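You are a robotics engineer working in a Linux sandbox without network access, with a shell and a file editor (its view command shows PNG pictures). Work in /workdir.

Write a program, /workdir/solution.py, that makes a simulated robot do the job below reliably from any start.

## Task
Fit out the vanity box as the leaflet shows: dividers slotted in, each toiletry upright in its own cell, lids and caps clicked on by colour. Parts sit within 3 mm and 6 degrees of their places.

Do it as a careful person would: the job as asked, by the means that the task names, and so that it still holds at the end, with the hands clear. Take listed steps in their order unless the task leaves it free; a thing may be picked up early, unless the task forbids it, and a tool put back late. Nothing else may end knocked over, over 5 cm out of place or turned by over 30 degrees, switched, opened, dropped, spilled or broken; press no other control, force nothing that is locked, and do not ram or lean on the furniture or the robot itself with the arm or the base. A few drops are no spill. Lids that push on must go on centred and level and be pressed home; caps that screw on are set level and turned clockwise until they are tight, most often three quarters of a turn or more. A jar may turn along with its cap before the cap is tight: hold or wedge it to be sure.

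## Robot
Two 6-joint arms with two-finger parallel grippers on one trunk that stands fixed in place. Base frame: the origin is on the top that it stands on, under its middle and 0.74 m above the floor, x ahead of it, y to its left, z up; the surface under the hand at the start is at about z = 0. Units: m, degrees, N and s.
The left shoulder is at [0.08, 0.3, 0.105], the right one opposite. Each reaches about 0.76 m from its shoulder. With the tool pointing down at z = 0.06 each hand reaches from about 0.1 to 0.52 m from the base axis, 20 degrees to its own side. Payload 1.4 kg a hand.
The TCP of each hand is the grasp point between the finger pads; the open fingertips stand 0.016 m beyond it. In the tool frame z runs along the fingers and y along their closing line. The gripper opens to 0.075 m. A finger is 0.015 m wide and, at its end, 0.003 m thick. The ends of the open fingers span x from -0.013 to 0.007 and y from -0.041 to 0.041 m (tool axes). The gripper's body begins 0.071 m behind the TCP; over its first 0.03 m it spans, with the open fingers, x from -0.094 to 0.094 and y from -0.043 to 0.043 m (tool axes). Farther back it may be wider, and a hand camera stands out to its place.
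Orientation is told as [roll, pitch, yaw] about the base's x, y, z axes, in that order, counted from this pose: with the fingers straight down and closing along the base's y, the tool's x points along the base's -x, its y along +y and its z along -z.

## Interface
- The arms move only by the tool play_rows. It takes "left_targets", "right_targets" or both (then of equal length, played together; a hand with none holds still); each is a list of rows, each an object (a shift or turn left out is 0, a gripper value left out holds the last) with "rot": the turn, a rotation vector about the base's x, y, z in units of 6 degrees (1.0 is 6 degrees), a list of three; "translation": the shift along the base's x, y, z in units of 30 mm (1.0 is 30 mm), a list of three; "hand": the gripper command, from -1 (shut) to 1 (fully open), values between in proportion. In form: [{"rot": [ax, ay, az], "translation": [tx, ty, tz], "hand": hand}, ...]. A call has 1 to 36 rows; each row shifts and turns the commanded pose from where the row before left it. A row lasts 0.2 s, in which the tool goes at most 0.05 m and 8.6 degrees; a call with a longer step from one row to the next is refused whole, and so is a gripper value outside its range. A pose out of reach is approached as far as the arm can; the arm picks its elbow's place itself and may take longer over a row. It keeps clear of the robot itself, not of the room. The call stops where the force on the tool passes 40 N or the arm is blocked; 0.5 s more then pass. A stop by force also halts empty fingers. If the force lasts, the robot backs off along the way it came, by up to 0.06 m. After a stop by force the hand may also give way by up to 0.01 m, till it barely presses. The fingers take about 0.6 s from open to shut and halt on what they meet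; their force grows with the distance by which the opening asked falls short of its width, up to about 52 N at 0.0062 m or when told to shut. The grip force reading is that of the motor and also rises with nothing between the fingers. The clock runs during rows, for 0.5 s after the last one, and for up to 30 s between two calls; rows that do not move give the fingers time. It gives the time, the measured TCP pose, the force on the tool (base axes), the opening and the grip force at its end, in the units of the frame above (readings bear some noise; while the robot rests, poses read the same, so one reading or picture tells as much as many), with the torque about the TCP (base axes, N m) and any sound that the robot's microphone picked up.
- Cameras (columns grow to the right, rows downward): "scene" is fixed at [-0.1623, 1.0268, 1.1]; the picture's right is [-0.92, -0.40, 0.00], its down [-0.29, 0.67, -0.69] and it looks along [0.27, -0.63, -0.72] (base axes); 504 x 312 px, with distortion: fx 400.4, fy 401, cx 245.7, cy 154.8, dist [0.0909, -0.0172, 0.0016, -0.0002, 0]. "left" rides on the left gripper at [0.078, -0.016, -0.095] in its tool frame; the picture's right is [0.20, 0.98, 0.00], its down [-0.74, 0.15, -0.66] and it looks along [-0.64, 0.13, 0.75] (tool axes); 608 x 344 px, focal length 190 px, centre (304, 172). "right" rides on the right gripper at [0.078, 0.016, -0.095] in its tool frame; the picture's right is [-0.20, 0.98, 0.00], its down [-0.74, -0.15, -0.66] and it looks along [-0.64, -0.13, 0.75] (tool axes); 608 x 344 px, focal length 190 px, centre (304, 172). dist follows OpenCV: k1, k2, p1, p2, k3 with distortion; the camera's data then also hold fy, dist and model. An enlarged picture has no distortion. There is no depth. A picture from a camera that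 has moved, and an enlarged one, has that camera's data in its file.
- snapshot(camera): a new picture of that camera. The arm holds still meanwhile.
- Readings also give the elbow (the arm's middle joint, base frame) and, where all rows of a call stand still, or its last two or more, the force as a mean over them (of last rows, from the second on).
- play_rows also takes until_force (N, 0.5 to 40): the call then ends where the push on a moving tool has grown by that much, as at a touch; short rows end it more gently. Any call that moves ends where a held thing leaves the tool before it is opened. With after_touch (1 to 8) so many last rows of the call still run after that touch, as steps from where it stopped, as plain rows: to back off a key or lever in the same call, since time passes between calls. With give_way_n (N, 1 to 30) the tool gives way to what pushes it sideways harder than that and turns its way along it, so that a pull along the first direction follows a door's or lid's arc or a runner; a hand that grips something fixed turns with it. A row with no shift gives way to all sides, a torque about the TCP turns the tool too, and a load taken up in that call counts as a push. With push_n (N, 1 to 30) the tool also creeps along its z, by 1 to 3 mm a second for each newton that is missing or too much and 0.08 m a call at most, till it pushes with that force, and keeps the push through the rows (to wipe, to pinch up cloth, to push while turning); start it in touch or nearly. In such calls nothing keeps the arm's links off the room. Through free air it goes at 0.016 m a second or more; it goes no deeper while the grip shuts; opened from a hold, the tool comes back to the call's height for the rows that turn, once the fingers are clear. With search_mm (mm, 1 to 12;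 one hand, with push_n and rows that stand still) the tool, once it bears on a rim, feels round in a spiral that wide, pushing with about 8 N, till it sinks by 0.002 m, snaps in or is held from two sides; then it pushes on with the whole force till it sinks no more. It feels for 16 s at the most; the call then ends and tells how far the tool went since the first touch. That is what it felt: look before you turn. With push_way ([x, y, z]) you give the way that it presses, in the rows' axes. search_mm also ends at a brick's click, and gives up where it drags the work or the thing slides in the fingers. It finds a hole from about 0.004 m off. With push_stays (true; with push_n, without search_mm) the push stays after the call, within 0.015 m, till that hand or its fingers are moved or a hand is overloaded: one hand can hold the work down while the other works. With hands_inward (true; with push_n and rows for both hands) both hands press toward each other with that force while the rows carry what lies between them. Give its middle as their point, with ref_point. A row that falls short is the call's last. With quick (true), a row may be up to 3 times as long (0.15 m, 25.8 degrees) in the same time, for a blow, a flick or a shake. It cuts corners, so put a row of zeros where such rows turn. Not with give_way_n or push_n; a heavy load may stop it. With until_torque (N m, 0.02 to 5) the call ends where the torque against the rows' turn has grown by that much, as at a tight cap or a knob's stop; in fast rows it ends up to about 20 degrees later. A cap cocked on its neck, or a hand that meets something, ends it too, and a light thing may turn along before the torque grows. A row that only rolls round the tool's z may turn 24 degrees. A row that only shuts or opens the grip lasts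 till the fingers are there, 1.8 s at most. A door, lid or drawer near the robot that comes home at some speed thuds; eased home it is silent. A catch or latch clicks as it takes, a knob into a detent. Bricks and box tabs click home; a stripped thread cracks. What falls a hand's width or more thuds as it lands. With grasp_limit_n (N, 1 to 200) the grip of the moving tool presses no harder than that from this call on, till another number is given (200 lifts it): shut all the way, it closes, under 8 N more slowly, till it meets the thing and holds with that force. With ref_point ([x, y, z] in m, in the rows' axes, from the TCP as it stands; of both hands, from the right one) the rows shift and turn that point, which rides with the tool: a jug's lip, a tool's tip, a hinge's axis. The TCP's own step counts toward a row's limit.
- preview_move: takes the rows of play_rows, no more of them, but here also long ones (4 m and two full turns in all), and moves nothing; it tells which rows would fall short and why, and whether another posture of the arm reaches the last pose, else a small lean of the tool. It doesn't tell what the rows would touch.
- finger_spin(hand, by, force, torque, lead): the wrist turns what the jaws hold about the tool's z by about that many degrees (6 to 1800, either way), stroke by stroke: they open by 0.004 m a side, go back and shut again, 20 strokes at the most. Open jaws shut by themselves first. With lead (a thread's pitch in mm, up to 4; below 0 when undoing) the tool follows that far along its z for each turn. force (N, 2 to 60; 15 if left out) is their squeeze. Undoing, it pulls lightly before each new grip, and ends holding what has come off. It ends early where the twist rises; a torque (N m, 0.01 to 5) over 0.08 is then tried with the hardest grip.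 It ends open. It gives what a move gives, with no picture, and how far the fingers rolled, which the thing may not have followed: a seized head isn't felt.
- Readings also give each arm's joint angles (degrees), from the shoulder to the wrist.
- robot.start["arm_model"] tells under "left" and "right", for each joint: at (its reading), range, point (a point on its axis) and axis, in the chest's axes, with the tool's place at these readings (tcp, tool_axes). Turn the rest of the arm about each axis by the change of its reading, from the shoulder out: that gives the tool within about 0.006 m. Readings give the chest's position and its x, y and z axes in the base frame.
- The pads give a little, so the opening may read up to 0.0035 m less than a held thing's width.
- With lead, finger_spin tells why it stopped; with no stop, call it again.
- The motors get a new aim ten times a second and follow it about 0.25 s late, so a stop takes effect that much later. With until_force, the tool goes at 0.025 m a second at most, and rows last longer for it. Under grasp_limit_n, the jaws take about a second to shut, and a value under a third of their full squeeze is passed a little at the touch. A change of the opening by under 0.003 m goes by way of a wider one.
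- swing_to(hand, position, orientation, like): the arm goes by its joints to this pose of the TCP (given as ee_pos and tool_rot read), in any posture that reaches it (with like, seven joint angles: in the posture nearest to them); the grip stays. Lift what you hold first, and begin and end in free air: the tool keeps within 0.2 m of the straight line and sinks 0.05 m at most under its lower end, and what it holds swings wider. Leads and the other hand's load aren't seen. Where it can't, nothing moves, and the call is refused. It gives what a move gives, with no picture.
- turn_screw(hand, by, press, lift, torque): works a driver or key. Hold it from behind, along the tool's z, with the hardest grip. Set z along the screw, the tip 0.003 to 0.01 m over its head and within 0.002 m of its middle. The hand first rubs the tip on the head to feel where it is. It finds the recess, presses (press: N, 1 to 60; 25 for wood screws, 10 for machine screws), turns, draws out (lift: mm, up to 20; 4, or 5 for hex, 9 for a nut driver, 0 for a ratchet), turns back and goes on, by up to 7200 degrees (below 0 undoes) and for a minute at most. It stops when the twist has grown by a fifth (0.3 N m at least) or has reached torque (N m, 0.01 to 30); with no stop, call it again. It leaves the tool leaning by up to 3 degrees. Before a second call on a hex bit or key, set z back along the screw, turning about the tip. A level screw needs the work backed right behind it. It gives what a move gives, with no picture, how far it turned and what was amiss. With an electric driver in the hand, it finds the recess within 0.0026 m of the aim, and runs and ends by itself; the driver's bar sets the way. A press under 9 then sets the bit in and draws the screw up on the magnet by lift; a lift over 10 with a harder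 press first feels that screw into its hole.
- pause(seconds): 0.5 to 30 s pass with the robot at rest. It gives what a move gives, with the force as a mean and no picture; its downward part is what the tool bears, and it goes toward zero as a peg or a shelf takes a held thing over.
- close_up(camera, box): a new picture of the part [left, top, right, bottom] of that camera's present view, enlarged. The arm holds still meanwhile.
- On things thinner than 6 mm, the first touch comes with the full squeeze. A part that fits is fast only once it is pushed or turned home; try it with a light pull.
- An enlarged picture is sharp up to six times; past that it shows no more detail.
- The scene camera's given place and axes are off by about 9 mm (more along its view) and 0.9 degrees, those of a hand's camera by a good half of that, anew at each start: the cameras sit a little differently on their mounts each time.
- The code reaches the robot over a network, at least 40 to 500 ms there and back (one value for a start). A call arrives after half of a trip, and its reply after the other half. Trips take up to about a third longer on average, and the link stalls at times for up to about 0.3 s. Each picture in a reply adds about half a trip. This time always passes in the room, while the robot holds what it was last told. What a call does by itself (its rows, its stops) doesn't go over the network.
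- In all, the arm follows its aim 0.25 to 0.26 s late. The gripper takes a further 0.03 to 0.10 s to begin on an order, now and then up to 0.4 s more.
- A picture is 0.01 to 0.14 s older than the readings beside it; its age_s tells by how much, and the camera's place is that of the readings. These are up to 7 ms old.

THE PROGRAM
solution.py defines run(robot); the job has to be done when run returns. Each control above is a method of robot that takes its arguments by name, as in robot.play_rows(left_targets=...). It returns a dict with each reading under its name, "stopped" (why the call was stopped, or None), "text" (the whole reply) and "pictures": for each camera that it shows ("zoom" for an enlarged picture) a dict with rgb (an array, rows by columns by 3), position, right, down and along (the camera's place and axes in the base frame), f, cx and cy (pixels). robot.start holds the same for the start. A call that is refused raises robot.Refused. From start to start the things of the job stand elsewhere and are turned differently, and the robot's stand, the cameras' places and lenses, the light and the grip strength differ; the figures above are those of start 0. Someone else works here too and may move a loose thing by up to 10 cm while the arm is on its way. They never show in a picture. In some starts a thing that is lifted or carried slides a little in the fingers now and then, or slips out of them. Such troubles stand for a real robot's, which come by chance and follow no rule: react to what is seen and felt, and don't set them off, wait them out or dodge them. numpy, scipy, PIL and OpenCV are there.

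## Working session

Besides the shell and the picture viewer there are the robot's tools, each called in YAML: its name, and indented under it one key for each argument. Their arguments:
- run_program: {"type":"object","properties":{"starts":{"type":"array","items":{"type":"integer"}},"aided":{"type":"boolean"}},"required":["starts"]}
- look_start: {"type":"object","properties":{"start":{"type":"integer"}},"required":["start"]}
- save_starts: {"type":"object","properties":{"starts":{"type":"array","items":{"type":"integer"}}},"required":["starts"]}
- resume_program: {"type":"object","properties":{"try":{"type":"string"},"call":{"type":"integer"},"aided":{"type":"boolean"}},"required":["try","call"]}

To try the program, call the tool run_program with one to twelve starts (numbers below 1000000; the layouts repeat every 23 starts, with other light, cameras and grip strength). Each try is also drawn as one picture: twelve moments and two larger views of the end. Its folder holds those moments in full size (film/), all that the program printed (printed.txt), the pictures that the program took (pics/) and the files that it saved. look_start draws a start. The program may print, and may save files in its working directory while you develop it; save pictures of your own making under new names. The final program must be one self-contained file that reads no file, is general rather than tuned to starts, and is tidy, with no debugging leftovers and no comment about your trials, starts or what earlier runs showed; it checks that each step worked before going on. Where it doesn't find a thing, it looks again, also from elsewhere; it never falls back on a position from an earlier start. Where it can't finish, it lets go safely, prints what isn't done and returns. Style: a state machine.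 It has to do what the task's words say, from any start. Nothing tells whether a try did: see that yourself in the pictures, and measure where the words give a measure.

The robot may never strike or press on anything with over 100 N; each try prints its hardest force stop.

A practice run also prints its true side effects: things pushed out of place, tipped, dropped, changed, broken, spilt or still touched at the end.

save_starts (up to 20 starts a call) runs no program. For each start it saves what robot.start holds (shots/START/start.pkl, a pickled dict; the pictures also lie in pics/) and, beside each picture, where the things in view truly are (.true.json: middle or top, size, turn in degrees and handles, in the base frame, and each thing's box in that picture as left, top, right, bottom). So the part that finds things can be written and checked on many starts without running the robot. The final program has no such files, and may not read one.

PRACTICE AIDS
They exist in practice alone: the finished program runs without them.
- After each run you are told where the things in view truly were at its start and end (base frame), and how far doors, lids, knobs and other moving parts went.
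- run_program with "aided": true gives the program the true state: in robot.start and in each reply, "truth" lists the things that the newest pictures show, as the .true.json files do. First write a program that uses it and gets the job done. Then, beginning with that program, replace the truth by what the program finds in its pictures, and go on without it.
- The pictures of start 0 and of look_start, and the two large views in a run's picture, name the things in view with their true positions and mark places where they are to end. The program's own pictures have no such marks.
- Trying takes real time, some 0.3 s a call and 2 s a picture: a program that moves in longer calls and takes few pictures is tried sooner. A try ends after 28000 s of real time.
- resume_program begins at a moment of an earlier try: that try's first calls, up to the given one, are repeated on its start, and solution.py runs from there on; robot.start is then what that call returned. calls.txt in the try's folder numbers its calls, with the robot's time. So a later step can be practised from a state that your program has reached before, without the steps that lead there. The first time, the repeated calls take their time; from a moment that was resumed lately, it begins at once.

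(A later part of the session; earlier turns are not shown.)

```bash
cd /workdir; wc -l src/*.py; ls dev
```

```text
   115 src/a_geometry.py
    54 src/b_paints.py
   196 src/c_solids.py
   181 src/d_shapes.py
   222 src/e_view.py
    99 src/f_kinematics.py
   331 src/g_arm.py
   111 src/h_search.py
   201 src/i_paths.py
    91 src/j_calibration.py
   253 src/k_room.py
   151 src/l_grasps.py
   153 src/m_rig.py
   364 src/n_job.py
  2522 total
a.png
all.py
b.png
boxfits.pkl
c1.py
c10.py
c11.py
c12.py
c13.py
c14.py
c15.py
c16.py
c17.py
c18.py
c19.py
c2.py
c20.py
c21.py
c22.py
c23.py
c24.py
c25.py
c26.py
c27.py
c28.py
c29.py
c3.py
c30.py
c31.py
c4.py
c5.py
c6.py
c7.py
c8.py
c9.py
core.py
data.py
e1.py
e2.py
edit.py
g1.py
hooks.py
itemfits.pkl
j1.py
j2.py
j3.py
j4.py
j5.py
j6.py
j7.py
j8.py
kin.py
log.pkl
mock.py
mos0.png
mos1.png
mos10.png
mos11.png
mos12.png
mos13.png
mos14.png
mos15.png
mos16.png
mos17.png
mos18.png
mos19.png
mos2.png
mos20.png
mos21.png
mos22.png
mos3.png
mos4.png
mos5.png
mos6.png
mos7.png
mos8.png
mos9.png
mv.py
o1.txt
o2.txt
p1.py
p2.py
plot.py
recorder.py
room0.pkl
room1.pkl
room10.pkl
room11.pkl
room12.pkl
room13.pkl
room14.pkl
room15.pkl
room16.pkl
room17.pkl
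room18.pkl
room19.pkl
room2.pkl
room20.pkl
room21.pkl
room22.pkl
room3.pkl
room4.pkl
room5.pkl
room6.pkl
room7.pkl
room8.pkl
room9.pkl
sc0.png
sc1.png
sc2.png
sc3.png
sc4.png
t1.py
t2.py
t3.py
t4.py
tab.py
tile.py
v1.py
x1.py
x2.py
x3.py
x4.py
x5.py
x6.py
x7.py
x8.py
x9.py
xa.py
xb.py
xr.py
```

```bash
cd /workdir; cat src/n_job.py
```

```text
# ---------------------------------------------------------------- the job, as a state machine

ATTEMPTS = 8
DEPTH = (RIM - FLOOR) * MM


class Job:
    """Each state is a method that does one step, checks it, and returns the next state."""

    def __init__(self, robot):
        self.rng, self.refusal = np.random.default_rng(0), robot.Refused
        self.room = Room(self.rng)
        self.rig = Rig(Link(robot), self.room, self.rng)
        self.arms, self.calibration = self.rig.arms, Calibration(self.rig.arms, self.room)
        self.shots, self.part, self.leg, self.witness, self.clicked = [], None, None, None, False
        self.surveys, self.troubles = 0, 0

    def run(self, state):
        while state:
            try:
                checkpoint(self, state)  # dev
                state = state()
            except (Trouble, self.refusal) as trouble:
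                print(f"{state.__name__}, {self.part.name if self.part else 'the table'}: {trouble}")
                self.troubles += 1
                state = self.recover if self.troubles < 25 else None

    # -- getting to know the arms and the table

    def wake(self):
        for arm in self.arms:
            arm.swing_up()
            self.rig.park(arm)
        return self.calibrate

    def calibrate(self):
        """Each arm looks at the box from several postures, which tells its errors."""
        box = self.room.box
        middle = np.array([(0.33 + x, 0.03 + y, 0) for x in (-0.12, 0.12) for y in (-0.25, 0, 0.25)])
        rim = np.array([(x, y, RIM * MM) for x in (-0.1, 0, 0.1) for y in (-0.09, 0, 0.09)])
        for arm in self.arms:
            shots, been = [], []
            while len(self.calibration.sightings[arm]) < 6:
                if len(shots) == 14:
                    raise Trouble("the box does not show")
                points = middle if box.T is None else apply(box.T, rim)
                shots.append(self.rig.face(points, arm, distance=0.27 if shots else 0.38, unlike=been).look())
                been.append(arm.posture)
                arm.white = table_colour(shots)
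                shots[-1].balance(arm.white)
                self.calibration.add_fingers(shots[-1])
                self.calibration.add_box(shots[-1])
            self.shots += shots
            self.rig.park(arm)
        self.room.bound(self.room.back, min(self.room.right, box.T[1, 3] - 0.52))
        return self.survey

    def table_cells(self):
        y = self.room.box.T[1, 3]
        return np.array([(x, y + aside, 0.02) for x in np.arange(0, 0.7, 0.035) for aside in np.arange(-0.6, 0.62, 0.035)
                         if x < 0.5 or abs(aside) > 0.18])

    def survey(self):
        """Looks over the table, again and from elsewhere for as long as something is missing."""
        room, cells = self.room, self.table_cells()
        need = np.ones(len(cells)) if not self.surveys else self.rng.uniform(0.5, 1, len(cells))
        for arm in self.arms:
            for shot in self.rig.scan(arm, cells, need, 4 if self.surveys else 6):
                self.calibration.add_box(shot)
                self.shots.append(shot)
            self.rig.park(arm)
        self.surveys += 1
        for shot in self.shots:
            shot.place()
            shot.balance(shot.arm.white)
        if room.leaflet.T is None:
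            room.top = table_top((-0.2, -1.1), (1.0, 1.1))
            room.find_walls(self.shots)
            room.find_leaflet(self.shots)
        if any(board.T is None for board in room.boards):
            room.find_boards(self.shots)
        if any(thing.T is None for thing in [room.leaflet] + room.boards):
            if self.surveys > 4:
                raise Trouble("the leaflet or a board does not show")
            return self.survey
        room.find_dividers(self.shots)
        for part in sorted(room.parts, key=lambda part: (part.kind == "cover", part.paint == "white", -part.reach)):
            if part.T is None:
                room.find_part(part, self.shots, *room.table)
        say("survey", [p.name for p in room.parts if p.T is None])  # dev
        if any(part.T is None for part in room.parts) and self.surveys < 4:
            return self.survey
        room.unsure = False
        return self.orient

    def orient(self):
        """Tells the box's front from its back."""
        for k in range(4):
            if self.room.find_front(self.shots):
                self.shots = []
                return self.choose
            T = self.room.box.T @ flat_pose(0, 0, k * np.pi)
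            wall = apply(T, np.array([(x, -96, z) for x in (-60, 0, 60) for z in (12, 40)]) * MM)
            if T[0, 1] > -0.5:
                self.shots.append(self.rig.face(wall, elevation=40, facing=[-T[:3, 1]]).look(wall))
        raise Trouble("the box's front does not show")

    # -- one part after the other

    def choose(self):
        """The first part in the leaflet's order that is not in its place."""
        for part in self.room.parts:
            if not part.placed and part.attempts < ATTEMPTS and (not part.host or part.host.placed):
                self.part = part
                part.attempts += 1
                return self.seek if part.T is None else self.approach
        self.part = None
        return self.finish

    def approach(self):
        """Plans a carry, goes over the part and looks whether it lies as the plan takes it to."""
        part, room = self.part, self.room
        for _ in range(3):
            leg = self.leg = plan_leg(part, room, self.arms)
            hand = leg.start @ leg.grip
            say(part.name, leg.arm.side, "final" * leg.final, np.round(leg.note, 1), "lean", round(np.arctan2(leg.grip[0, 2] + leg.grip[1, 2], -leg.grip[2, 2]) / DEG), (leg.grip[:3, 3] / MM).round())  # dev
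            self.rig.hover(leg.arm, hand, max(0.045, part.corners[:, 2].max() - hand[2, 3] + 0.035), WIDEST)
            self.seen = room.recognise(part, leg.arm.look(around(part, 12 * MM)))
            if self.seen is None:
                return self.seek
            part.T = self.seen = nearest_turn(part, self.seen, leg.start)
            room.ground(part)
            say("off plan", (twist_to(leg.start, self.seen) * U6).round(1))  # dev
            if norm(part.centre - part.at(leg.start).centre) < 8 * MM and norm(twist_to(leg.start, part.T)[3:]) < 6 * DEG:
                return self.grasp
        raise Trouble("its pose is unclear")

    def grasp(self):
        """Brings the fingers round the part, shuts them and lifts it."""
        part, leg, arm = self.part, self.leg, self.leg.arm
        hand = self.seen @ leg.grip
        opening = self.rig.opening_for(arm, part.T @ leg.grip, leg.width, part, part.host, part.cover)
        arm.open_to(opening)
        if opening - leg.width < 11 * MM:
            entry = part.at(self.seen).corners[:, 2].max() - hand[2, 3] + 0.02
            self.rig.descend(arm, hand, entry)
            arm.settle(shifted(hand, entry * way_out(hand)), TIPS, 1.2 * MM, 3)
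        if self.rig.descend(arm, hand, 3 * MM) > 6 * MM:
            raise Trouble("the fingers do not get round it")
        arm.settle(hand, TIPS, (0.7 if part.kind == "cover" else 1.0 if part.kind == "divider" else 1.5) * MM, 4)
        say("grasp miss", (twist_to(hand, arm.hand) * U6).round(1), "opening", round(opening / MM))  # dev
        if norm((arm.hand - hand)[:3, 3]) > 5 * MM:
            raise Trouble("the fingers do not get round it")
        arm.open_to(0, grasp_limit_n=25 if part.kind == "carton" else 200)
        say("width", round((arm.width - leg.width) / MM, 1))  # dev
        if not -4.5 * MM < arm.width - leg.width < 3 * MM or arm.width < MM:
            raise Trouble("the grip is amiss")
        arm.held, arm.hold = part, centred(inv(leg.grip), inv(arm.hand) @ self.seen)
        self.rig.withdraw(arm, self.room.lift_for(part, part.T))
        return self.carry

    def carry(self):
        """Takes the part over the end of its leg."""
        part, leg, arm = self.part, self.leg, self.leg.arm
        self.rig.hover(arm, leg.end @ inv(arm.hold), self.room.lift_for(part, leg.end) + 3 * MM, arm.width)
        self.witness = None
        if not leg.final:
            return self.set_down
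        return {"divider": self.slot_in, "cover": self.press_on}.get(part.kind, self.stand_in)

    def set_down(self):
        """Leaves the part on the table, to be taken anew."""
        part, arm = self.part, self.leg.arm
        self.rig.watch_held(arm, [arm.look(around(part, 8 * MM))], 6)
        hand = self.leg.end @ inv(arm.hold)
        self.rig.descend(arm, hand, 8 * MM)
        for depth in np.arange(-4, 13, 3) * MM:
            if self.rig.descend(arm, hand, -depth, False) > 3 * MM:
                break
        say("set down", round(depth / MM), (twist_to(hand, arm.hand) * U6).round(1))  # dev
        self.let_go()
        self.room.ground(part)
        part.attempts -= 0.5
        return self.choose

    def let_go(self):
        part, arm = self.part, self.leg.arm
        arm.relax()
        arm.open_to(self.rig.opening_for(arm, arm.hand, self.leg.width, part, part.host, part.cover))
        arm.held = None
        self.rig.withdraw(arm, max(0.04, part.corners[:, 2].max() - arm.hand[2, 3] + 0.03))

    def target(self):
        """The hand's pose with the held part in its place."""
        return nearest_turn(self.part, self.room.goal(self.part), self.leg.end) @ inv(self.leg.arm.hold)

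    def measure(self, error, points=None, beside=None):
        """Finds, with both cameras, how the held part stands to the box, if it has shifted by up to so many mm."""
        arm, points = self.leg.arm, around(self.part, 6 * MM) if points is None else points
        self.rig.watch_box(arm)
        self.rig.watch_held(arm, [arm.look(points)] + self.rig.testimony(self.witness, points), error, beside)

    def line_up(self, above, points, tolerance):
        """Brings the held part so far above its place, with some of its points true to a tolerance."""
        arm, hand = self.leg.arm, self.target()
        if arm.hand[2, 3] > hand[2, 3] + above + 4 * MM:
            self.rig.descend(arm, hand, above)
        arm.settle(shifted(hand, above * EZ), apply(arm.hold, points), tolerance)
        say("line up", round(above / MM), (twist_to(shifted(hand, above * EZ) @ arm.hold, self.part.T) * U6).round(1))  # dev

    def stand_in(self):
        """Lowers a bottle, tin, tub, carton or pot into its cell."""
        part, arm, rig = self.part, self.leg.arm, self.rig
        axis = np.array([0 * EZ, 0.6 * part.size * EZ]) + 0.02 * np.array([EX, -EX])[:, None] * (not part.round)
        points = np.vstack([part.corners, part.at(self.room.goal(part)).corners + 0.02 * EZ])
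        self.witness = rig.call_witness(arm, points, [arm.hand[:3, 1], -arm.hand[:3, 1]], 45)
        self.measure(6)
        self.line_up(DEPTH + 3 * MM, axis.reshape(-1, 3), 1.2 * MM)
        for above in (DEPTH - 12 * MM, 5 * MM):
            if rig.descend(arm, self.target(), above) > 5 * MM:
                raise Trouble("it does not go into its cell")
        self.measure(1.5)
        self.line_up(3.5 * MM, axis.reshape(-1, 3), 0.7 * MM)
        rig.descend(arm, self.target(), -1.5 * MM, False)
        say("on floor", (twist_to(self.target() @ arm.hold, part.T) * U6).round(1))  # dev
        self.let_go()
        return self.check

    def slot_in(self):
        """Lowers a divider level into its slots, while the other hand's camera watches both its ends."""
        part, arm, rig = self.part, self.leg.arm, self.rig
        ends = np.array([EX, -EX]) * part.size[0] / 2
        points = np.vstack([part.corners, part.at(self.room.goal(part)).corners + DEPTH * EZ])
        self.witness = rig.call_witness(arm, points, [part.T[:3, 1], -part.T[:3, 1]], 40)
        for error, above in ((6, 5 * MM), (1.5, 3 * MM)):
            own = rig.watch_box(arm)
            rig.watch_held(arm, [own] + rig.testimony(self.witness), error)
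            self.line_up(DEPTH + above, ends, 0.7 * MM)
        hand = self.target()
        for above in (DEPTH - 10 * MM, 12 * MM, -2 * MM):
            rig.descend(arm, hand, above, above > 0)
            if above < 0:
                arm.press(hand, PAD * EZ, 6)
            rig.watch_held(arm, rig.testimony(self.witness) or [rig.watch_box(arm)], 3)
            heights = apply(part.T, ends)[:, 2] - self.room.goal(part)[2, 3]
            say("lowered", round(above / MM), (heights / MM).round(1), (twist_to(hand, arm.hand) * U6).round(1))  # dev
            if heights.max() > max(above, 0) + 5 * MM:
                raise Trouble("it sticks in its slots")
        self.let_go()
        return self.check

    def press_on(self):
        """Sets a cap or lid level on its neck and presses until it clicks."""
        part, host, arm, rig = self.part, self.part.host, self.leg.arm, self.rig
        rim = np.r_[np.eye(3)[:2], -np.eye(3)[:2]] * 0.02
        neck = host.size[2] - part.home[2, 3]
        points = np.vstack([around(part, 4 * MM), apply(host.T, host.shape.corners[host.shape.corners[:, 2] > 0.6 * host.size[2]])])
        self.witness = rig.call_witness(arm, points, [arm.hand[:3, 1], -arm.hand[:3, 1]], 35)
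        for error, above in ((5, 5 * MM), (1.5, 3 * MM)):
            self.measure(error, points, {host: STANDING})
            say("host", (twist_to(nearest_turn(host, self.room.goal(host), host.T), host.T) * U6).round(1))  # dev
            self.line_up(neck + above, rim, 0.5 * MM)
        hand, clicks = self.target(), rig.link.clicks
        short = rig.descend(arm, hand, -MM, False)
        say("seated", round(short / MM, 1), (twist_to(hand, arm.hand) * U6).round(1), rig.link.clicks - clicks)  # dev
        self.witness and self.witness.look(points)  # dev
        for force in (5, 10, 16, 23, 30):
            if rig.link.clicks == clicks and arm.hand[2, 3] > hand[2, 3] - 6 * MM:
                arm.press(hand, arm.hold[:3, 3], force)
                say("press", force, (twist_to(hand, arm.hand) * U6).round(1), rig.link.reading[arm.side + "_ft_force"], rig.link.clicks - clicks)  # dev
        self.witness and self.witness.look(points)  # dev
        self.clicked = rig.link.clicks > clicks
        self.let_go()
        return self.check

    def check(self):
        """Looks whether the part is in its place."""
        part, arm, room = self.part, self.leg.arm, self.room
        arm.open_to(min(WIDEST, arm.width + 0.03))
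        self.rig.watch_box(arm)
        points = around(part, 6 * MM)
        shots = [arm.look(points)] + self.rig.testimony(self.witness, points)
        released, part.T = part.T, nearest_turn(part, room.goal(part), part.T)
        goal = part.T  # dev
        if room.inspect(part, shots):
            part.placed = room.is_home(part) and (self.clicked or not part.host)
        else:
            part.T = released
        say("check", part.placed, (twist_to(np.eye(4), inv(nearest_turn(part, room.goal(part), part.T)) @ part.T) * U6).round(1), true_error(self, part))  # dev
        if part.placed and part.kind == "divider":
            part.T = nearest_turn(part, room.goal(part), part.T)
        if part.placed and part.host:
            part.host.wear_cover()
            grips_of.cache_clear()
            part.host.placed = room.is_home(part.host, 2.3 * MM)
        return self.choose

    def seek(self):
        """Looks for a part that is not where it was thought to be: close by at first, then all over the table."""
        part, room = self.part, self.room
        last = None if part.T is None else part.centre[:2]
        part.T, room.unsure, shots, been = None, True, [], []
        cells = self.table_cells()
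        need = np.ones(len(cells))
        for radius in (0.14, 0.22, None, None)[2 * (last is None):]:
            if radius:
                points = np.array([(*(last + radius * np.array(way)), 0.02) for way in itertools.product((-0.7, 0, 0.7), repeat=2)])
                for _ in range(3):
                    shots.append(self.rig.face(points, distance=0.18 + radius, elevation=60, unlike=been).look())
                    been.append(shots[-1].arm.posture)
                area = np.maximum(last - radius, room.table[0]), np.minimum(last + radius, room.table[1])
            else:
                for arm in self.arms:
                    self.rig.park(self.rig.other(arm))
                    shots += self.rig.scan(arm, cells, need, 5)
                area = room.table
            room.find_part(part, shots, *area, RIM)
            if part.T is not None:
                break
        room.unsure = False
        if part.T is None:
            part.attempts += 2
        return self.choose

    def recover(self):
        """After any trouble: backs off with what is still held, or else with open fingers."""
        if not self.leg:
            return None
        part, leg, arm = self.part, self.leg, self.leg.arm
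        for each in self.arms:
            each.relax()
        part.shunned.append((arm, (leg.end if arm.held else leg.start) @ leg.grip))
        if arm.held and arm.width > max(MM, leg.width - 6 * MM):
            self.rig.withdraw(arm, self.room.lift_for(part, part.T))
            part.attempts += 1
            if part.attempts > 5:  # dev
                return None  # dev
            return self.carry
        arm.held = None
        if arm.hand[2, 3] < 0.13:
            arm.open_to(min(WIDEST, max(arm.width, leg.width + 2 * PLAY)))
            self.rig.withdraw(arm, 0.05)
        return self.choose

    def finish(self):
        for arm in self.arms:
            self.rig.park(arm)
        missing = [part.name for part in self.room.parts if not part.placed]
        print("Not done: " + ", ".join(missing) if missing else "The vanity box is fitted out.")


def centred(planned, found):
    """How a part sits in the fingers once they have squared it: as planned across the pads, as found along them."""
    twist = twist_to(planned, found)
    pad = apply(inv(planned), PAD * EZ)
    T = turned(planned, twist[4] * EY, PAD * EZ)
    return shifted(T, (apply(found, pad) - PAD * EZ) * [1, 0, 1])


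def run(robot):
    job = Job(robot)
    job.run(job.wake)
```

```bash
cd /workdir; cat src/g_arm.py src/m_rig.py
```

```text
# ---------------------------------------------------------------- the arms

class Trouble(Exception):
    """A step did not go as planned."""


class OutOfBounds(Trouble):
    """The robot would not make a move in full, so it was not begun."""


class Link:
    """The connection to the robot: its arms, its latest readings, the clicks heard, and the pose each hand was last told."""

    def __init__(self, robot):
        self.robot, self.reading, self.clicks = robot, dict(robot.start), 0
        self.aims = {side: self.measured(side) for side in SIDES}
        self.arms = [Arm(self, side) for side in SIDES]

    def measured(self, side):
        R = Rotation.from_euler("xyz", self.reading[side + "_tool_rot"], degrees=True).as_matrix()
        return pose(self.reading[side + "_ee_pos"], R @ DOWN)

    def call(self, control, **arguments):
        reply = getattr(self.robot, control)(**arguments)
        self.reading.update(reply)
        self.clicks += "click" in reply["text"]
        for arm in self.arms:
            if reply["stopped"] or "now the measured one" in reply["text"] or arm.side + " hand out of reach" in reply["text"]:
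                self.aims[arm.side], arm.drift = self.measured(arm.side), np.zeros(6)
        return reply

    def play(self, side, rows, aim, **options):
        """Plays rows that end at an aim, and returns why the robot stopped (None if it did not)."""
        before, self.aims[side] = self.aims[side], aim
        try:
            return self.call("play_rows", **{side + "_targets": rows}, **options)["stopped"]
        except self.robot.Refused:
            self.aims[side] = before
            raise


def in_steps(poses):
    """The poses, with more between those that are too far apart for one row."""
    steps = [poses[0]]
    for start, end in zip(poses, poses[1:]):
        twist = twist_to(start, end)
        count = int(max(norm(twist[:3]) / 0.048, norm(twist[3:]) / (8.3 * DEG))) + 1
        steps += [nudged(start, twist * k / count) for k in range(1, count + 1)]
    return np.array(steps)


def rows_for(poses):
    return [{"translation": (step[:3] / 0.03).tolist(), "rot": (step[3:] / (6 * DEG)).tolist()}
            for step in twist_to(poses[:-1], poses[1:])]


def camera_pose(picture):
    axes = np.array([picture["right"], picture["down"], picture["along"]]).T
    return pose(picture["position"], Rotation.from_matrix(axes).as_matrix())


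# How far a joint trails its aim: unloaded, and for each N m that it bears.
FRICTION = np.array([0.24, 0.22, 0.19, 0.52, 0.42, 0.36]) * DEG
LOAD_FRICTION = np.array([0, 0.07, 0.07, 0.07, 0.3, 0]) * DEG
PRESLIDE = 0.1 * DEG
STIFFNESS = np.array([80, 80, 80, 10, 10, 10])  # N m for each radian that a joint is held off its aim
LEVEL = np.array([1, 1, 0.4])  # in placing things, height matters less than the rest
SUBSETS = np.array(list(itertools.product((0.0, 1.0), repeat=6)))

# What calibration finds for an arm: the joints' offsets, their give per N m, and the twists of its foot and camera.
OFFSET, GIVE, FOOT, MOUNT = (slice(k, k + 6) for k in range(0, 24, 6))
USUAL_ERRORS = np.r_[np.zeros(6), np.array([0, 0.05, 0.2, 0.3, 1, 0]) * DEG, np.zeros(12)]
ERROR_SPREAD = np.r_[[2.5 * DEG] * 6, np.array([0.01, 0.06, 0.12, 0.3, 0.7, 0.01]) * DEG,
                     [6 * MM] * 3, 0.8 * DEG, 0.8 * DEG, 0.01 * DEG, [5 * MM] * 3, [0.5 * DEG] * 3]


class Arm:
    """One arm. Postures are true joint angles; the motors' readings differ from them by the calibrated errors."""

    def __init__(self, link, side):
        self.link, self.side = link, side
        picture = link.reading["pictures"][side]
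        self.given_mount = inv(link.measured(side)) @ camera_pose(picture)
        self.focal, self.centre = picture["f"], np.array([picture["cx"], picture["cy"]]) - 0.5
        self.size = np.array(picture["rgb"].shape[1::-1])
        self.errors, self.white = USUAL_ERRORS.copy(), np.full(3, 140.0)
        self.held, self.hold, self.drift = None, None, np.zeros(6)

    # -- where it is

    def slack(self, motors, errors):
        return errors[OFFSET] + errors[GIVE] * weight_torques(self.side, motors)

    def foot(self, errors):
        stand = pose(shoulder_axis(self.side))
        return nudged(stand, errors[FOOT]) @ inv(stand)

    def camera_for(self, motors, errors):
        hand = self.foot(errors) @ forward(self.side, motors + self.slack(motors, errors))
        return hand @ nudged(self.given_mount, errors[MOUNT])

    @property
    def base(self):
        return self.foot(self.errors)

    @property
    def mount(self):
        return nudged(self.given_mount, self.errors[MOUNT])

    @property
    def motors(self):
        return inverse(self.side, self.link.measured(self.side))

    @property
    def posture(self):
        return self.posture_at(self.motors)

    @property
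    def hand(self):
        return self.hand_at(self.posture)

    @property
    def width(self):
        return self.link.reading[self.side + "_width"]

    def posture_at(self, motors):
        return motors + self.slack(motors, self.errors)

    def hand_at(self, q):
        return self.base @ forward(self.side, q)

    def posture_for(self, T):
        return inverse(self.side, inv(self.base) @ T)

    def motors_for(self, q):
        return q - self.slack(q - self.slack(q, self.errors), self.errors)

    def room(self, q):
        return joint_room(self.motors_for(q))

    def limbs(self, q, margin=0.0):
        return Thing("arm", Balls(apply(self.base, link_balls(self.side, q)), LINK_RADII + margin), np.eye(4))

    def body(self, q, width, margin=0.0):
        """The arm as an obstacle."""
        centres, radii = hand_balls(self.side, round(width / MM))
        hand = Thing("hand", Balls(centres[radii > 0], radii[radii > 0] + margin), self.hand_at(q))
        return [self.limbs(q, margin), hand] + hand_things(self.side, hand.T, width)[:2]

    # -- moving

    def send(self, aims, opening=None, **options):
        """Plays the joints' aims, one a row; longer moves are first put to the robot, which may find them out of bounds."""
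        poses = [nudged(T, -self.drift) for T in forward(self.side, np.clip(aims, JOINT_LOW, JOINT_HIGH))]
        poses = in_steps([self.link.aims[self.side]] + poses)
        if len(poses) > 5:
            keys = np.unique(np.linspace(0, len(poses) - 1, 37).round().astype(int))
            verdict = self.link.robot.preview_move(**{self.side + "_targets": rows_for(poses[keys])})["text"]
            if "fall short" in verdict:
                say("preview", self.side, verdict[verdict.find("(row"):][:90], len(keys))  # dev
                raise OutOfBounds("the robot would not get there")
        for first in range(0, len(poses) - 1, 36):
            batch = poses[first:first + 37]
            self.play(rows_for(batch), batch[-1], opening, **options)
            if norm(twist_to(self.link.aims[self.side], batch[-1])[:3]) > 0.03:
                raise Trouble("the robot did not get there")

    def play(self, rows, aim, opening=None, **options):
        if opening is not None:
            rows[0]["hand"] = float(np.clip(2 * opening / WIDEST - 1, -1, 1))
        stopped = self.link.play(self.side, rows, aim, **options)
        if self.held:
            self.held.T = self.hand @ self.hold
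        if stopped:
            raise Trouble(stopped)

    def friction(self, motors):
        return FRICTION + LOAD_FRICTION * np.abs(weight_torques(self.side, motors))

    def give(self, motors, point, force):
        """How far the joints' aims must lie beyond them for a point in the tool's frame to bear down with so many N."""
        points, axes, T = chain(self.side, motors)
        return np.sum(np.cross(apply(T, point)[..., None, :] - points, -force * EZ) * axes, -1) / STIFFNESS

    def bearing(self, motors):
        """The aims at which the joints, without friction, would stay as they are under the load in the hand."""
        return motors + (self.give(motors, apply(self.hold, self.held.middle), -self.held.weight) if self.held else 0)

    @property
    def aims(self):
        aims = inverse(self.side, nudged(self.link.aims[self.side], self.drift))
        return self.motors if np.isnan(aims).any() else aims

    @property
    def lead(self):
        """How far each joint's aim is ahead of it."""
        return self.aims - self.bearing(self.motors)

    def draw(self, postures, **options):
        """Draws the joints through postures, one a row, with their aims ahead by as much as friction holds them back.

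        The robot's aim drifts a little from what it is told; afterwards the joints' lag shows by how much.
        """
        path = np.vstack([self.motors, self.motors_for(np.array(postures))])
        frictions = self.friction(path)
        leads = [np.clip(self.lead, -frictions[0], frictions[0])]
        for step, friction in zip(np.diff(path, axis=0), frictions[1:]):
            leads.append(np.sign(step) * friction + (leads[-1] - np.sign(step) * friction) * np.exp(-np.abs(step) / PRESLIDE))
        self.send(self.bearing(path[1:]) + leads[1:], **options)
        lead, friction, moved = leads[-1], frictions[-1], self.motors - path[0]
        slid = (np.abs(lead) > 0.8 * friction) & ((moved * np.sign(lead) > 1.5 * PRESLIDE) | (np.ptp(path, axis=0) > 2 * DEG))
        lag = np.where(slid, lead, np.clip(self.lead, -friction, friction))
        drift = twist_to(self.link.aims[self.side], forward(self.side, self.bearing(self.motors) + lag))
        self.drift = drift / max(1, norm(drift[:3]) / (14 * MM), norm(drift[3:]) / (3.5 * DEG))
        if len(postures) > 1: LINES.append(f"      drift {self.side[0]} {(drift * U6).round(1)} {self.held.name if self.held else ''} z{np.sign(forward(self.side, path[-1])[2, 3] - forward(self.side, path[max(0, len(path) - 4)])[2, 3])} q3 {self.motors[2] / DEG:.0f}")  # dev
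        if norm(forward(self.side, self.motors)[:3, 3] - forward(self.side, path[-1])[:3, 3]) > 22 * MM:
            raise Trouble("something holds the hand back")

    def paced(self, postures, speeds):
        """One posture a row along a path; speeds are the shares of full speed between its postures."""
        postures = np.array(postures)
        steps = twist_to(forward(self.side, postures[:-1]), forward(self.side, postures[1:]))
        rows = np.max([norm(steps[:, :3]) / 0.04, norm(steps[:, 3:]) / (6.5 * DEG),
                       np.abs(np.diff(postures, axis=0)).max(1) / (8 * DEG)], 0) / speeds
        marks = np.r_[0, np.cumsum(rows + 1e-9)]
        pace = np.r_[0.4, 0.75, np.ones(max(0, int(np.ceil(marks[-1] - 2.2)))), 0.7, 0.35] if marks[-1] > 1 else np.ones(1)
        times = np.cumsum(pace) / pace.sum() * marks[-1]
        return np.array([np.interp(times, marks, joint) for joint in postures.T]).T

    def follow(self, postures, speeds=1.0, **options):
        """Goes along a path that begins where the arm is."""
        rows = self.paced([self.posture, *postures], speeds)
        self.draw([*rows, rows[-1]], **options)

    def line_to(self, T):
        """Postures along the straight line to a pose."""
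        start = self.hand
        twist = twist_to(start, T)
        count = int(max(norm(twist[:3]) / (8 * MM), norm(twist[3:]) / (3 * DEG))) + 1
        postures = self.posture_for(np.array([nudged(start, twist * k / count) for k in range(1, count + 1)]))
        if self.room(postures).min() < -0.5 * DEG:
            raise Trouble("a pose is out of reach")
        return postures

    def glide(self, T, speed=0.4, **options):
        """Moves straight to a pose."""
        self.follow(self.line_to(T), speed, **options)

    def miss(self, T, points):
        """How far the worst of some points, given in the tool's frame, is from where the pose T would put it."""
        return norm((apply(self.hand, points) - apply(T, points)) * LEVEL).max()

    def nudge(self, T, points):
        """A step toward a pose close by. A joint that moves lands a little off, so only those move that are worth it."""
        arms = apply(self.hand, points) - self.hand[:3, 3]
        twists = np.kron(np.eye(2), self.base[:3, :3]) @ jacobian(self.side, self.posture)
        J = ((twists[:3].T[:, None] + np.cross(twists[3:].T[:, None], arms)) * LEVEL).reshape(6, -1).T
        wanted, options = ((apply(T, points) - apply(self.hand, points)) * LEVEL).ravel(), []
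        friction, lead = self.friction(self.motors), self.lead
        for moving in SUBSETS:
            A = J * moving
            step = np.linalg.solve(A.T @ A + len(points) * (0.3 * MM / DEG) ** 2 * np.eye(6), A.T @ wanted)
            scatter = moving * (0.03 * DEG + 0.12 * np.abs(np.sign(step) * friction - lead))
            options.append((np.sum((A @ step - wanted) ** 2) + np.sum((J * scatter) ** 2), step))
        return min(options, key=lambda each: each[0])[1]

    def settle(self, T, points, tolerance=0.8 * MM, tries=6):
        """Works the joints toward a pose nearby until the points are within the tolerance."""
        for _ in range(tries):
            if self.miss(T, points) < tolerance:
                return
            if self.miss(T, points) > 10 * MM:
                self.glide(T)
            else:
                self.draw([self.posture + self.nudge(T, points)])

    def press(self, T, point, force):
        """Keeps the hand at a pose while a point in the tool's frame bears down with so many N."""
        motors = self.motors_for(self.posture_for(T))
        give, friction = self.give(motors, point, force), self.friction(motors)
        self.send(np.linspace(self.aims, motors + give + np.clip(give, -friction, friction), 4)[1:])

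    def relax(self):
        """Stops pushing, wherever the hand is."""
        if (np.abs(self.lead) > 1.5 * self.friction(self.motors)).any():
            self.send(self.motors[None])

    def swing_up(self):
        """Lifts the hand a little by its joints, after which its aim is known."""
        T = forward(self.side, rise(self, self.motors, 0.02)[-1])
        angles = Rotation.from_matrix(T[:3, :3] @ DOWN).as_euler("xyz", degrees=True)
        self.link.call("swing_to", hand=self.side, position=T[:3, 3].tolist(), orientation=angles.tolist())
        self.link.aims[self.side], self.drift = T, np.zeros(6)

    def open_to(self, width, **options):
        self.play([{}], self.link.aims[self.side], width, **options)

    # -- seeing

    def look(self, points=None):
        """A picture from the hand's camera, enlarged round the points if there are any."""
        T, box = self.hand @ self.mount, None
        if points is not None:
            uv = np.clip(project(apply(inv(T), points), self.focal, self.centre), 0, self.size)
            half = min(0.5, max(0.1, ((np.ptp(uv, axis=0) / 2 + 12) / self.size).max())) * self.size
            middle = np.clip((uv.min(0) + uv.max(0)) / 2, half, self.size - half)
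            if half[0] < 0.45 * self.size[0]:
                box = [int(x) for x in np.r_[middle - half, middle + half]]
        if box:
            picture = self.link.call("close_up", camera=self.side, box=box)["pictures"]["zoom"]
        else:
            picture = self.link.call("snapshot", camera=self.side)["pictures"][self.side]
        return Shot(picture, self)


class Shot(View):
    """A view from a hand, with the readings at which it was taken."""

    def __init__(self, picture, arm):
        super().__init__(picture["rgb"], picture["f"], (picture["cx"] - 0.5, picture["cy"] - 0.5), None, arm.white)
        self.arm, self.stance = arm, {each: (each.motors, each.width) for each in arm.link.arms}
        self.place()

    def place(self):
        """Works out where the camera and the robot were, by the present calibration."""
        self.robot = []
        for arm, (motors, width) in self.stance.items():
            q = arm.posture_at(motors)
            if arm is self.arm:
                self.T, self.riders = arm.hand_at(q) @ arm.mount, hand_things(arm.side, inv(arm.mount), width)
            self.robot += [arm.limbs(q)] if arm is self.arm else arm.body(q, width)


# ---------------------------------------------------------------- the two arms in the room

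REST = np.array([0, -42, 112, 75, 90, 0]) * DEG
TIPS = np.array([(0, -20, 12), (0, 20, 12), (0, 0, -15)]) * MM


def around(thing, margin):
    """Points that frame a thing with some room to spare."""
    return np.vstack([thing.corners + margin * way for way in np.r_[np.eye(3), -np.eye(3)]])


class Rig:
    """Moves the arms clear of each other and of the room, and takes the pictures."""

    def __init__(self, link, room, rng):
        self.link, self.arms, self.room, self.rng = link, link.arms, room, rng

    def other(self, arm):
        return self.arms[1 - self.arms.index(arm)]

    def other_body(self, arm, margin=0.0):
        other = self.other(arm)
        return other.body(other.posture, other.width, margin)

    def obstacles(self, arm):
        return self.room.obstacles(arm.held, arm.held and arm.held.cover) + self.other_body(arm, 15 * MM)

    def go(self, arm, q, opening=None):
        """Goes to a posture, by another way if the robot will not take the first."""
        width = arm.width if opening is None else max(arm.width, opening)
        for detour in range(4):
            try:
                return arm.follow(*plan_path(arm, q, self.obstacles(arm), width, self.rng, detour), opening=opening)
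            except OutOfBounds:
                if detour == 3:
                    raise

    def park(self, arm):
        if np.abs(arm.posture - REST).max() > 6 * DEG:
            self.go(arm, REST)

    def go_somewhere(self, arm, choose):
        """Goes to a posture that choose gives, asking for another while there is no way to it."""
        for tries_left in range(3, -1, -1):
            choice = choose()
            try:
                self.go(arm, choice[0])
                return choice
            except Trouble:
                if not tries_left:
                    raise

    def viewpoint(self, arm, points, **wishes):
        return viewpoint(arm, points, self.obstacles(arm), self.room.things() + self.other_body(arm), self.rng, **wishes)

    def face(self, points, arm=None, **wishes):
        """Brings a camera to where it sees the points: that of the given arm, or else the one that can see them better."""
        if arm is None:
            arm = min(self.arms, key=lambda each: self.viewpoint(each, points, **wishes)[1])
            self.park(self.other(arm))
        self.go_somewhere(arm, lambda: self.viewpoint(arm, points, **wishes))
        return arm

    def scan(self, arm, cells, need, count):
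        """Wide pictures of the cells that most need to be seen; need shrinks as they are."""
        arm.open_to(4 * MM)
        for _ in range(count):
            hiders = self.room.things() + self.other_body(arm)
            _, shown = self.go_somewhere(arm, lambda: lookout(arm, cells, need, self.obstacles(arm), hiders, self.rng))
            need *= 1 - 0.7 * shown
            yield arm.look()

    def hover(self, arm, hand, height, width):
        """Goes to the lowest place with room to spare, at least so high over a pose of the hand."""
        self.park(self.other(arm))
        postures = rise(arm, arm.posture_for(hand), height + 0.06, EZ if arm.held else way_out(hand))
        postures = postures[min(int(np.ceil(height / 0.01)), len(postures) - 1):]
        room = np.minimum(room_for(arm, postures, self.obstacles(arm), width), 12 * MM)
        self.go(arm, postures[room.argmax()], None if arm.held else width)

    def descend(self, arm, hand, down_to=0.0, insist=True):
        """Comes straight down toward a pose of the hand, aiming so far short of it; tells how far above that aim it ends.

        Friction may halt the arm early, so it insists once where that is near.
        """
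        way = EZ if arm.held else way_out(hand)
        aim = shifted(hand, down_to * way)
        q = arm.posture_for(aim)
        if arm.room(q) < -1.5 * DEG:
            raise OutOfBounds("a pose is out of reach")
        arm.follow(rise(arm, q, (arm.hand - aim)[:3, 3] @ way - 2 * MM, way)[::-1], 0.3)
        short = (arm.hand - aim)[:3, 3] @ way
        return self.descend(arm, hand, down_to, False) if insist and 3 * MM < short < 12 * MM else short

    def withdraw(self, arm, height):
        arm.follow(rise(arm, arm.posture, max(height, 0.01) + 0.005, EZ if arm.held else way_out(arm.hand)), 0.35)

    def opening_for(self, arm, hand, width, *without):
        """How wide the fingers may open round a part at a pose of the hand."""
        others = self.room.obstacles(*without, *self.room.boards)
        openings = np.minimum(width + 2 * np.r_[PLAY, 4 * MM, 6 * MM, 9 * MM], WIDEST)
        room = [min(hand_gap(arm, hand[None], each, others)[0], (each - width) / 2) for each in openings]
        return openings[np.argmax(room)]

    def watch_box(self, arm):
        """A picture of the box from where the hand is; the box and what is in it are put where they show from here."""
        shot = arm.look(self.room.box.corners)
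        camera = shot.T
        if arm.held:
            shot.riders = shot.riders + [arm.held.at(inv(camera) @ arm.held.T)]
        if not self.room.register(shot, arm.held):
            raise Trouble("the box is not where it was")
        self.room.move_box(camera @ inv(shot.T) @ self.room.box.T, arm.held)
        shot.place()
        return shot

    def call_witness(self, arm, points, facing, elevation):
        """Brings the other hand's camera to where it sees some points from the side; None if it cannot get there."""
        witness = self.other(arm)
        if witness.width > 8 * MM:
            witness.open_to(4 * MM)
        try:
            return self.face(points, witness, distance=0.23, elevation=elevation, facing=facing)
        except Trouble:
            return None

    def testimony(self, witness, points=None):
        """A witness's picture, placed by how the box shows in it and enlarged round any points; none if the box does not."""
        shot = witness and witness.look(self.room.box.corners)
        if not shot or not self.room.register(shot):
            return []
        if points is not None:
            camera, shot = shot.T, witness.look(points)
            shot.T = camera
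        return [shot]

    def watch_held(self, arm, shots, error, beside=None):
        """Finds how the held part sits in the fingers, if it is up to so many mm off from where it was thought to.

        beside maps other things that are to be found along with it to the firmness of their poses.
        """
        part = arm.held
        firm = firmness((error, 0.4, error), (0.7, 2 * error, 0.7), arm.hand)
        lever = np.eye(6)
        lever[:3, 3:] = np.cross(np.eye(3), apply(arm.hand, PAD * EZ) - part.T[:3, 3]).T
        fit = Fit(shots, self.room.things(), {part: lever.T @ firm @ lever, **(beside or {})}, (), stages_for(shots[0], part, error))
        say("held", [f"{fit.share[p]:.2f}/{fit.length[p]:.0f}" for p in fit.share], (twist_to(arm.hold, inv(arm.hand) @ part.T) * U6).round(1))  # dev
        if min(fit.share.values()) < 0.3:
            part.T = arm.hand @ arm.hold
            raise Trouble("the part does not show in the fingers")
        arm.hold = inv(arm.hand) @ part.T
```

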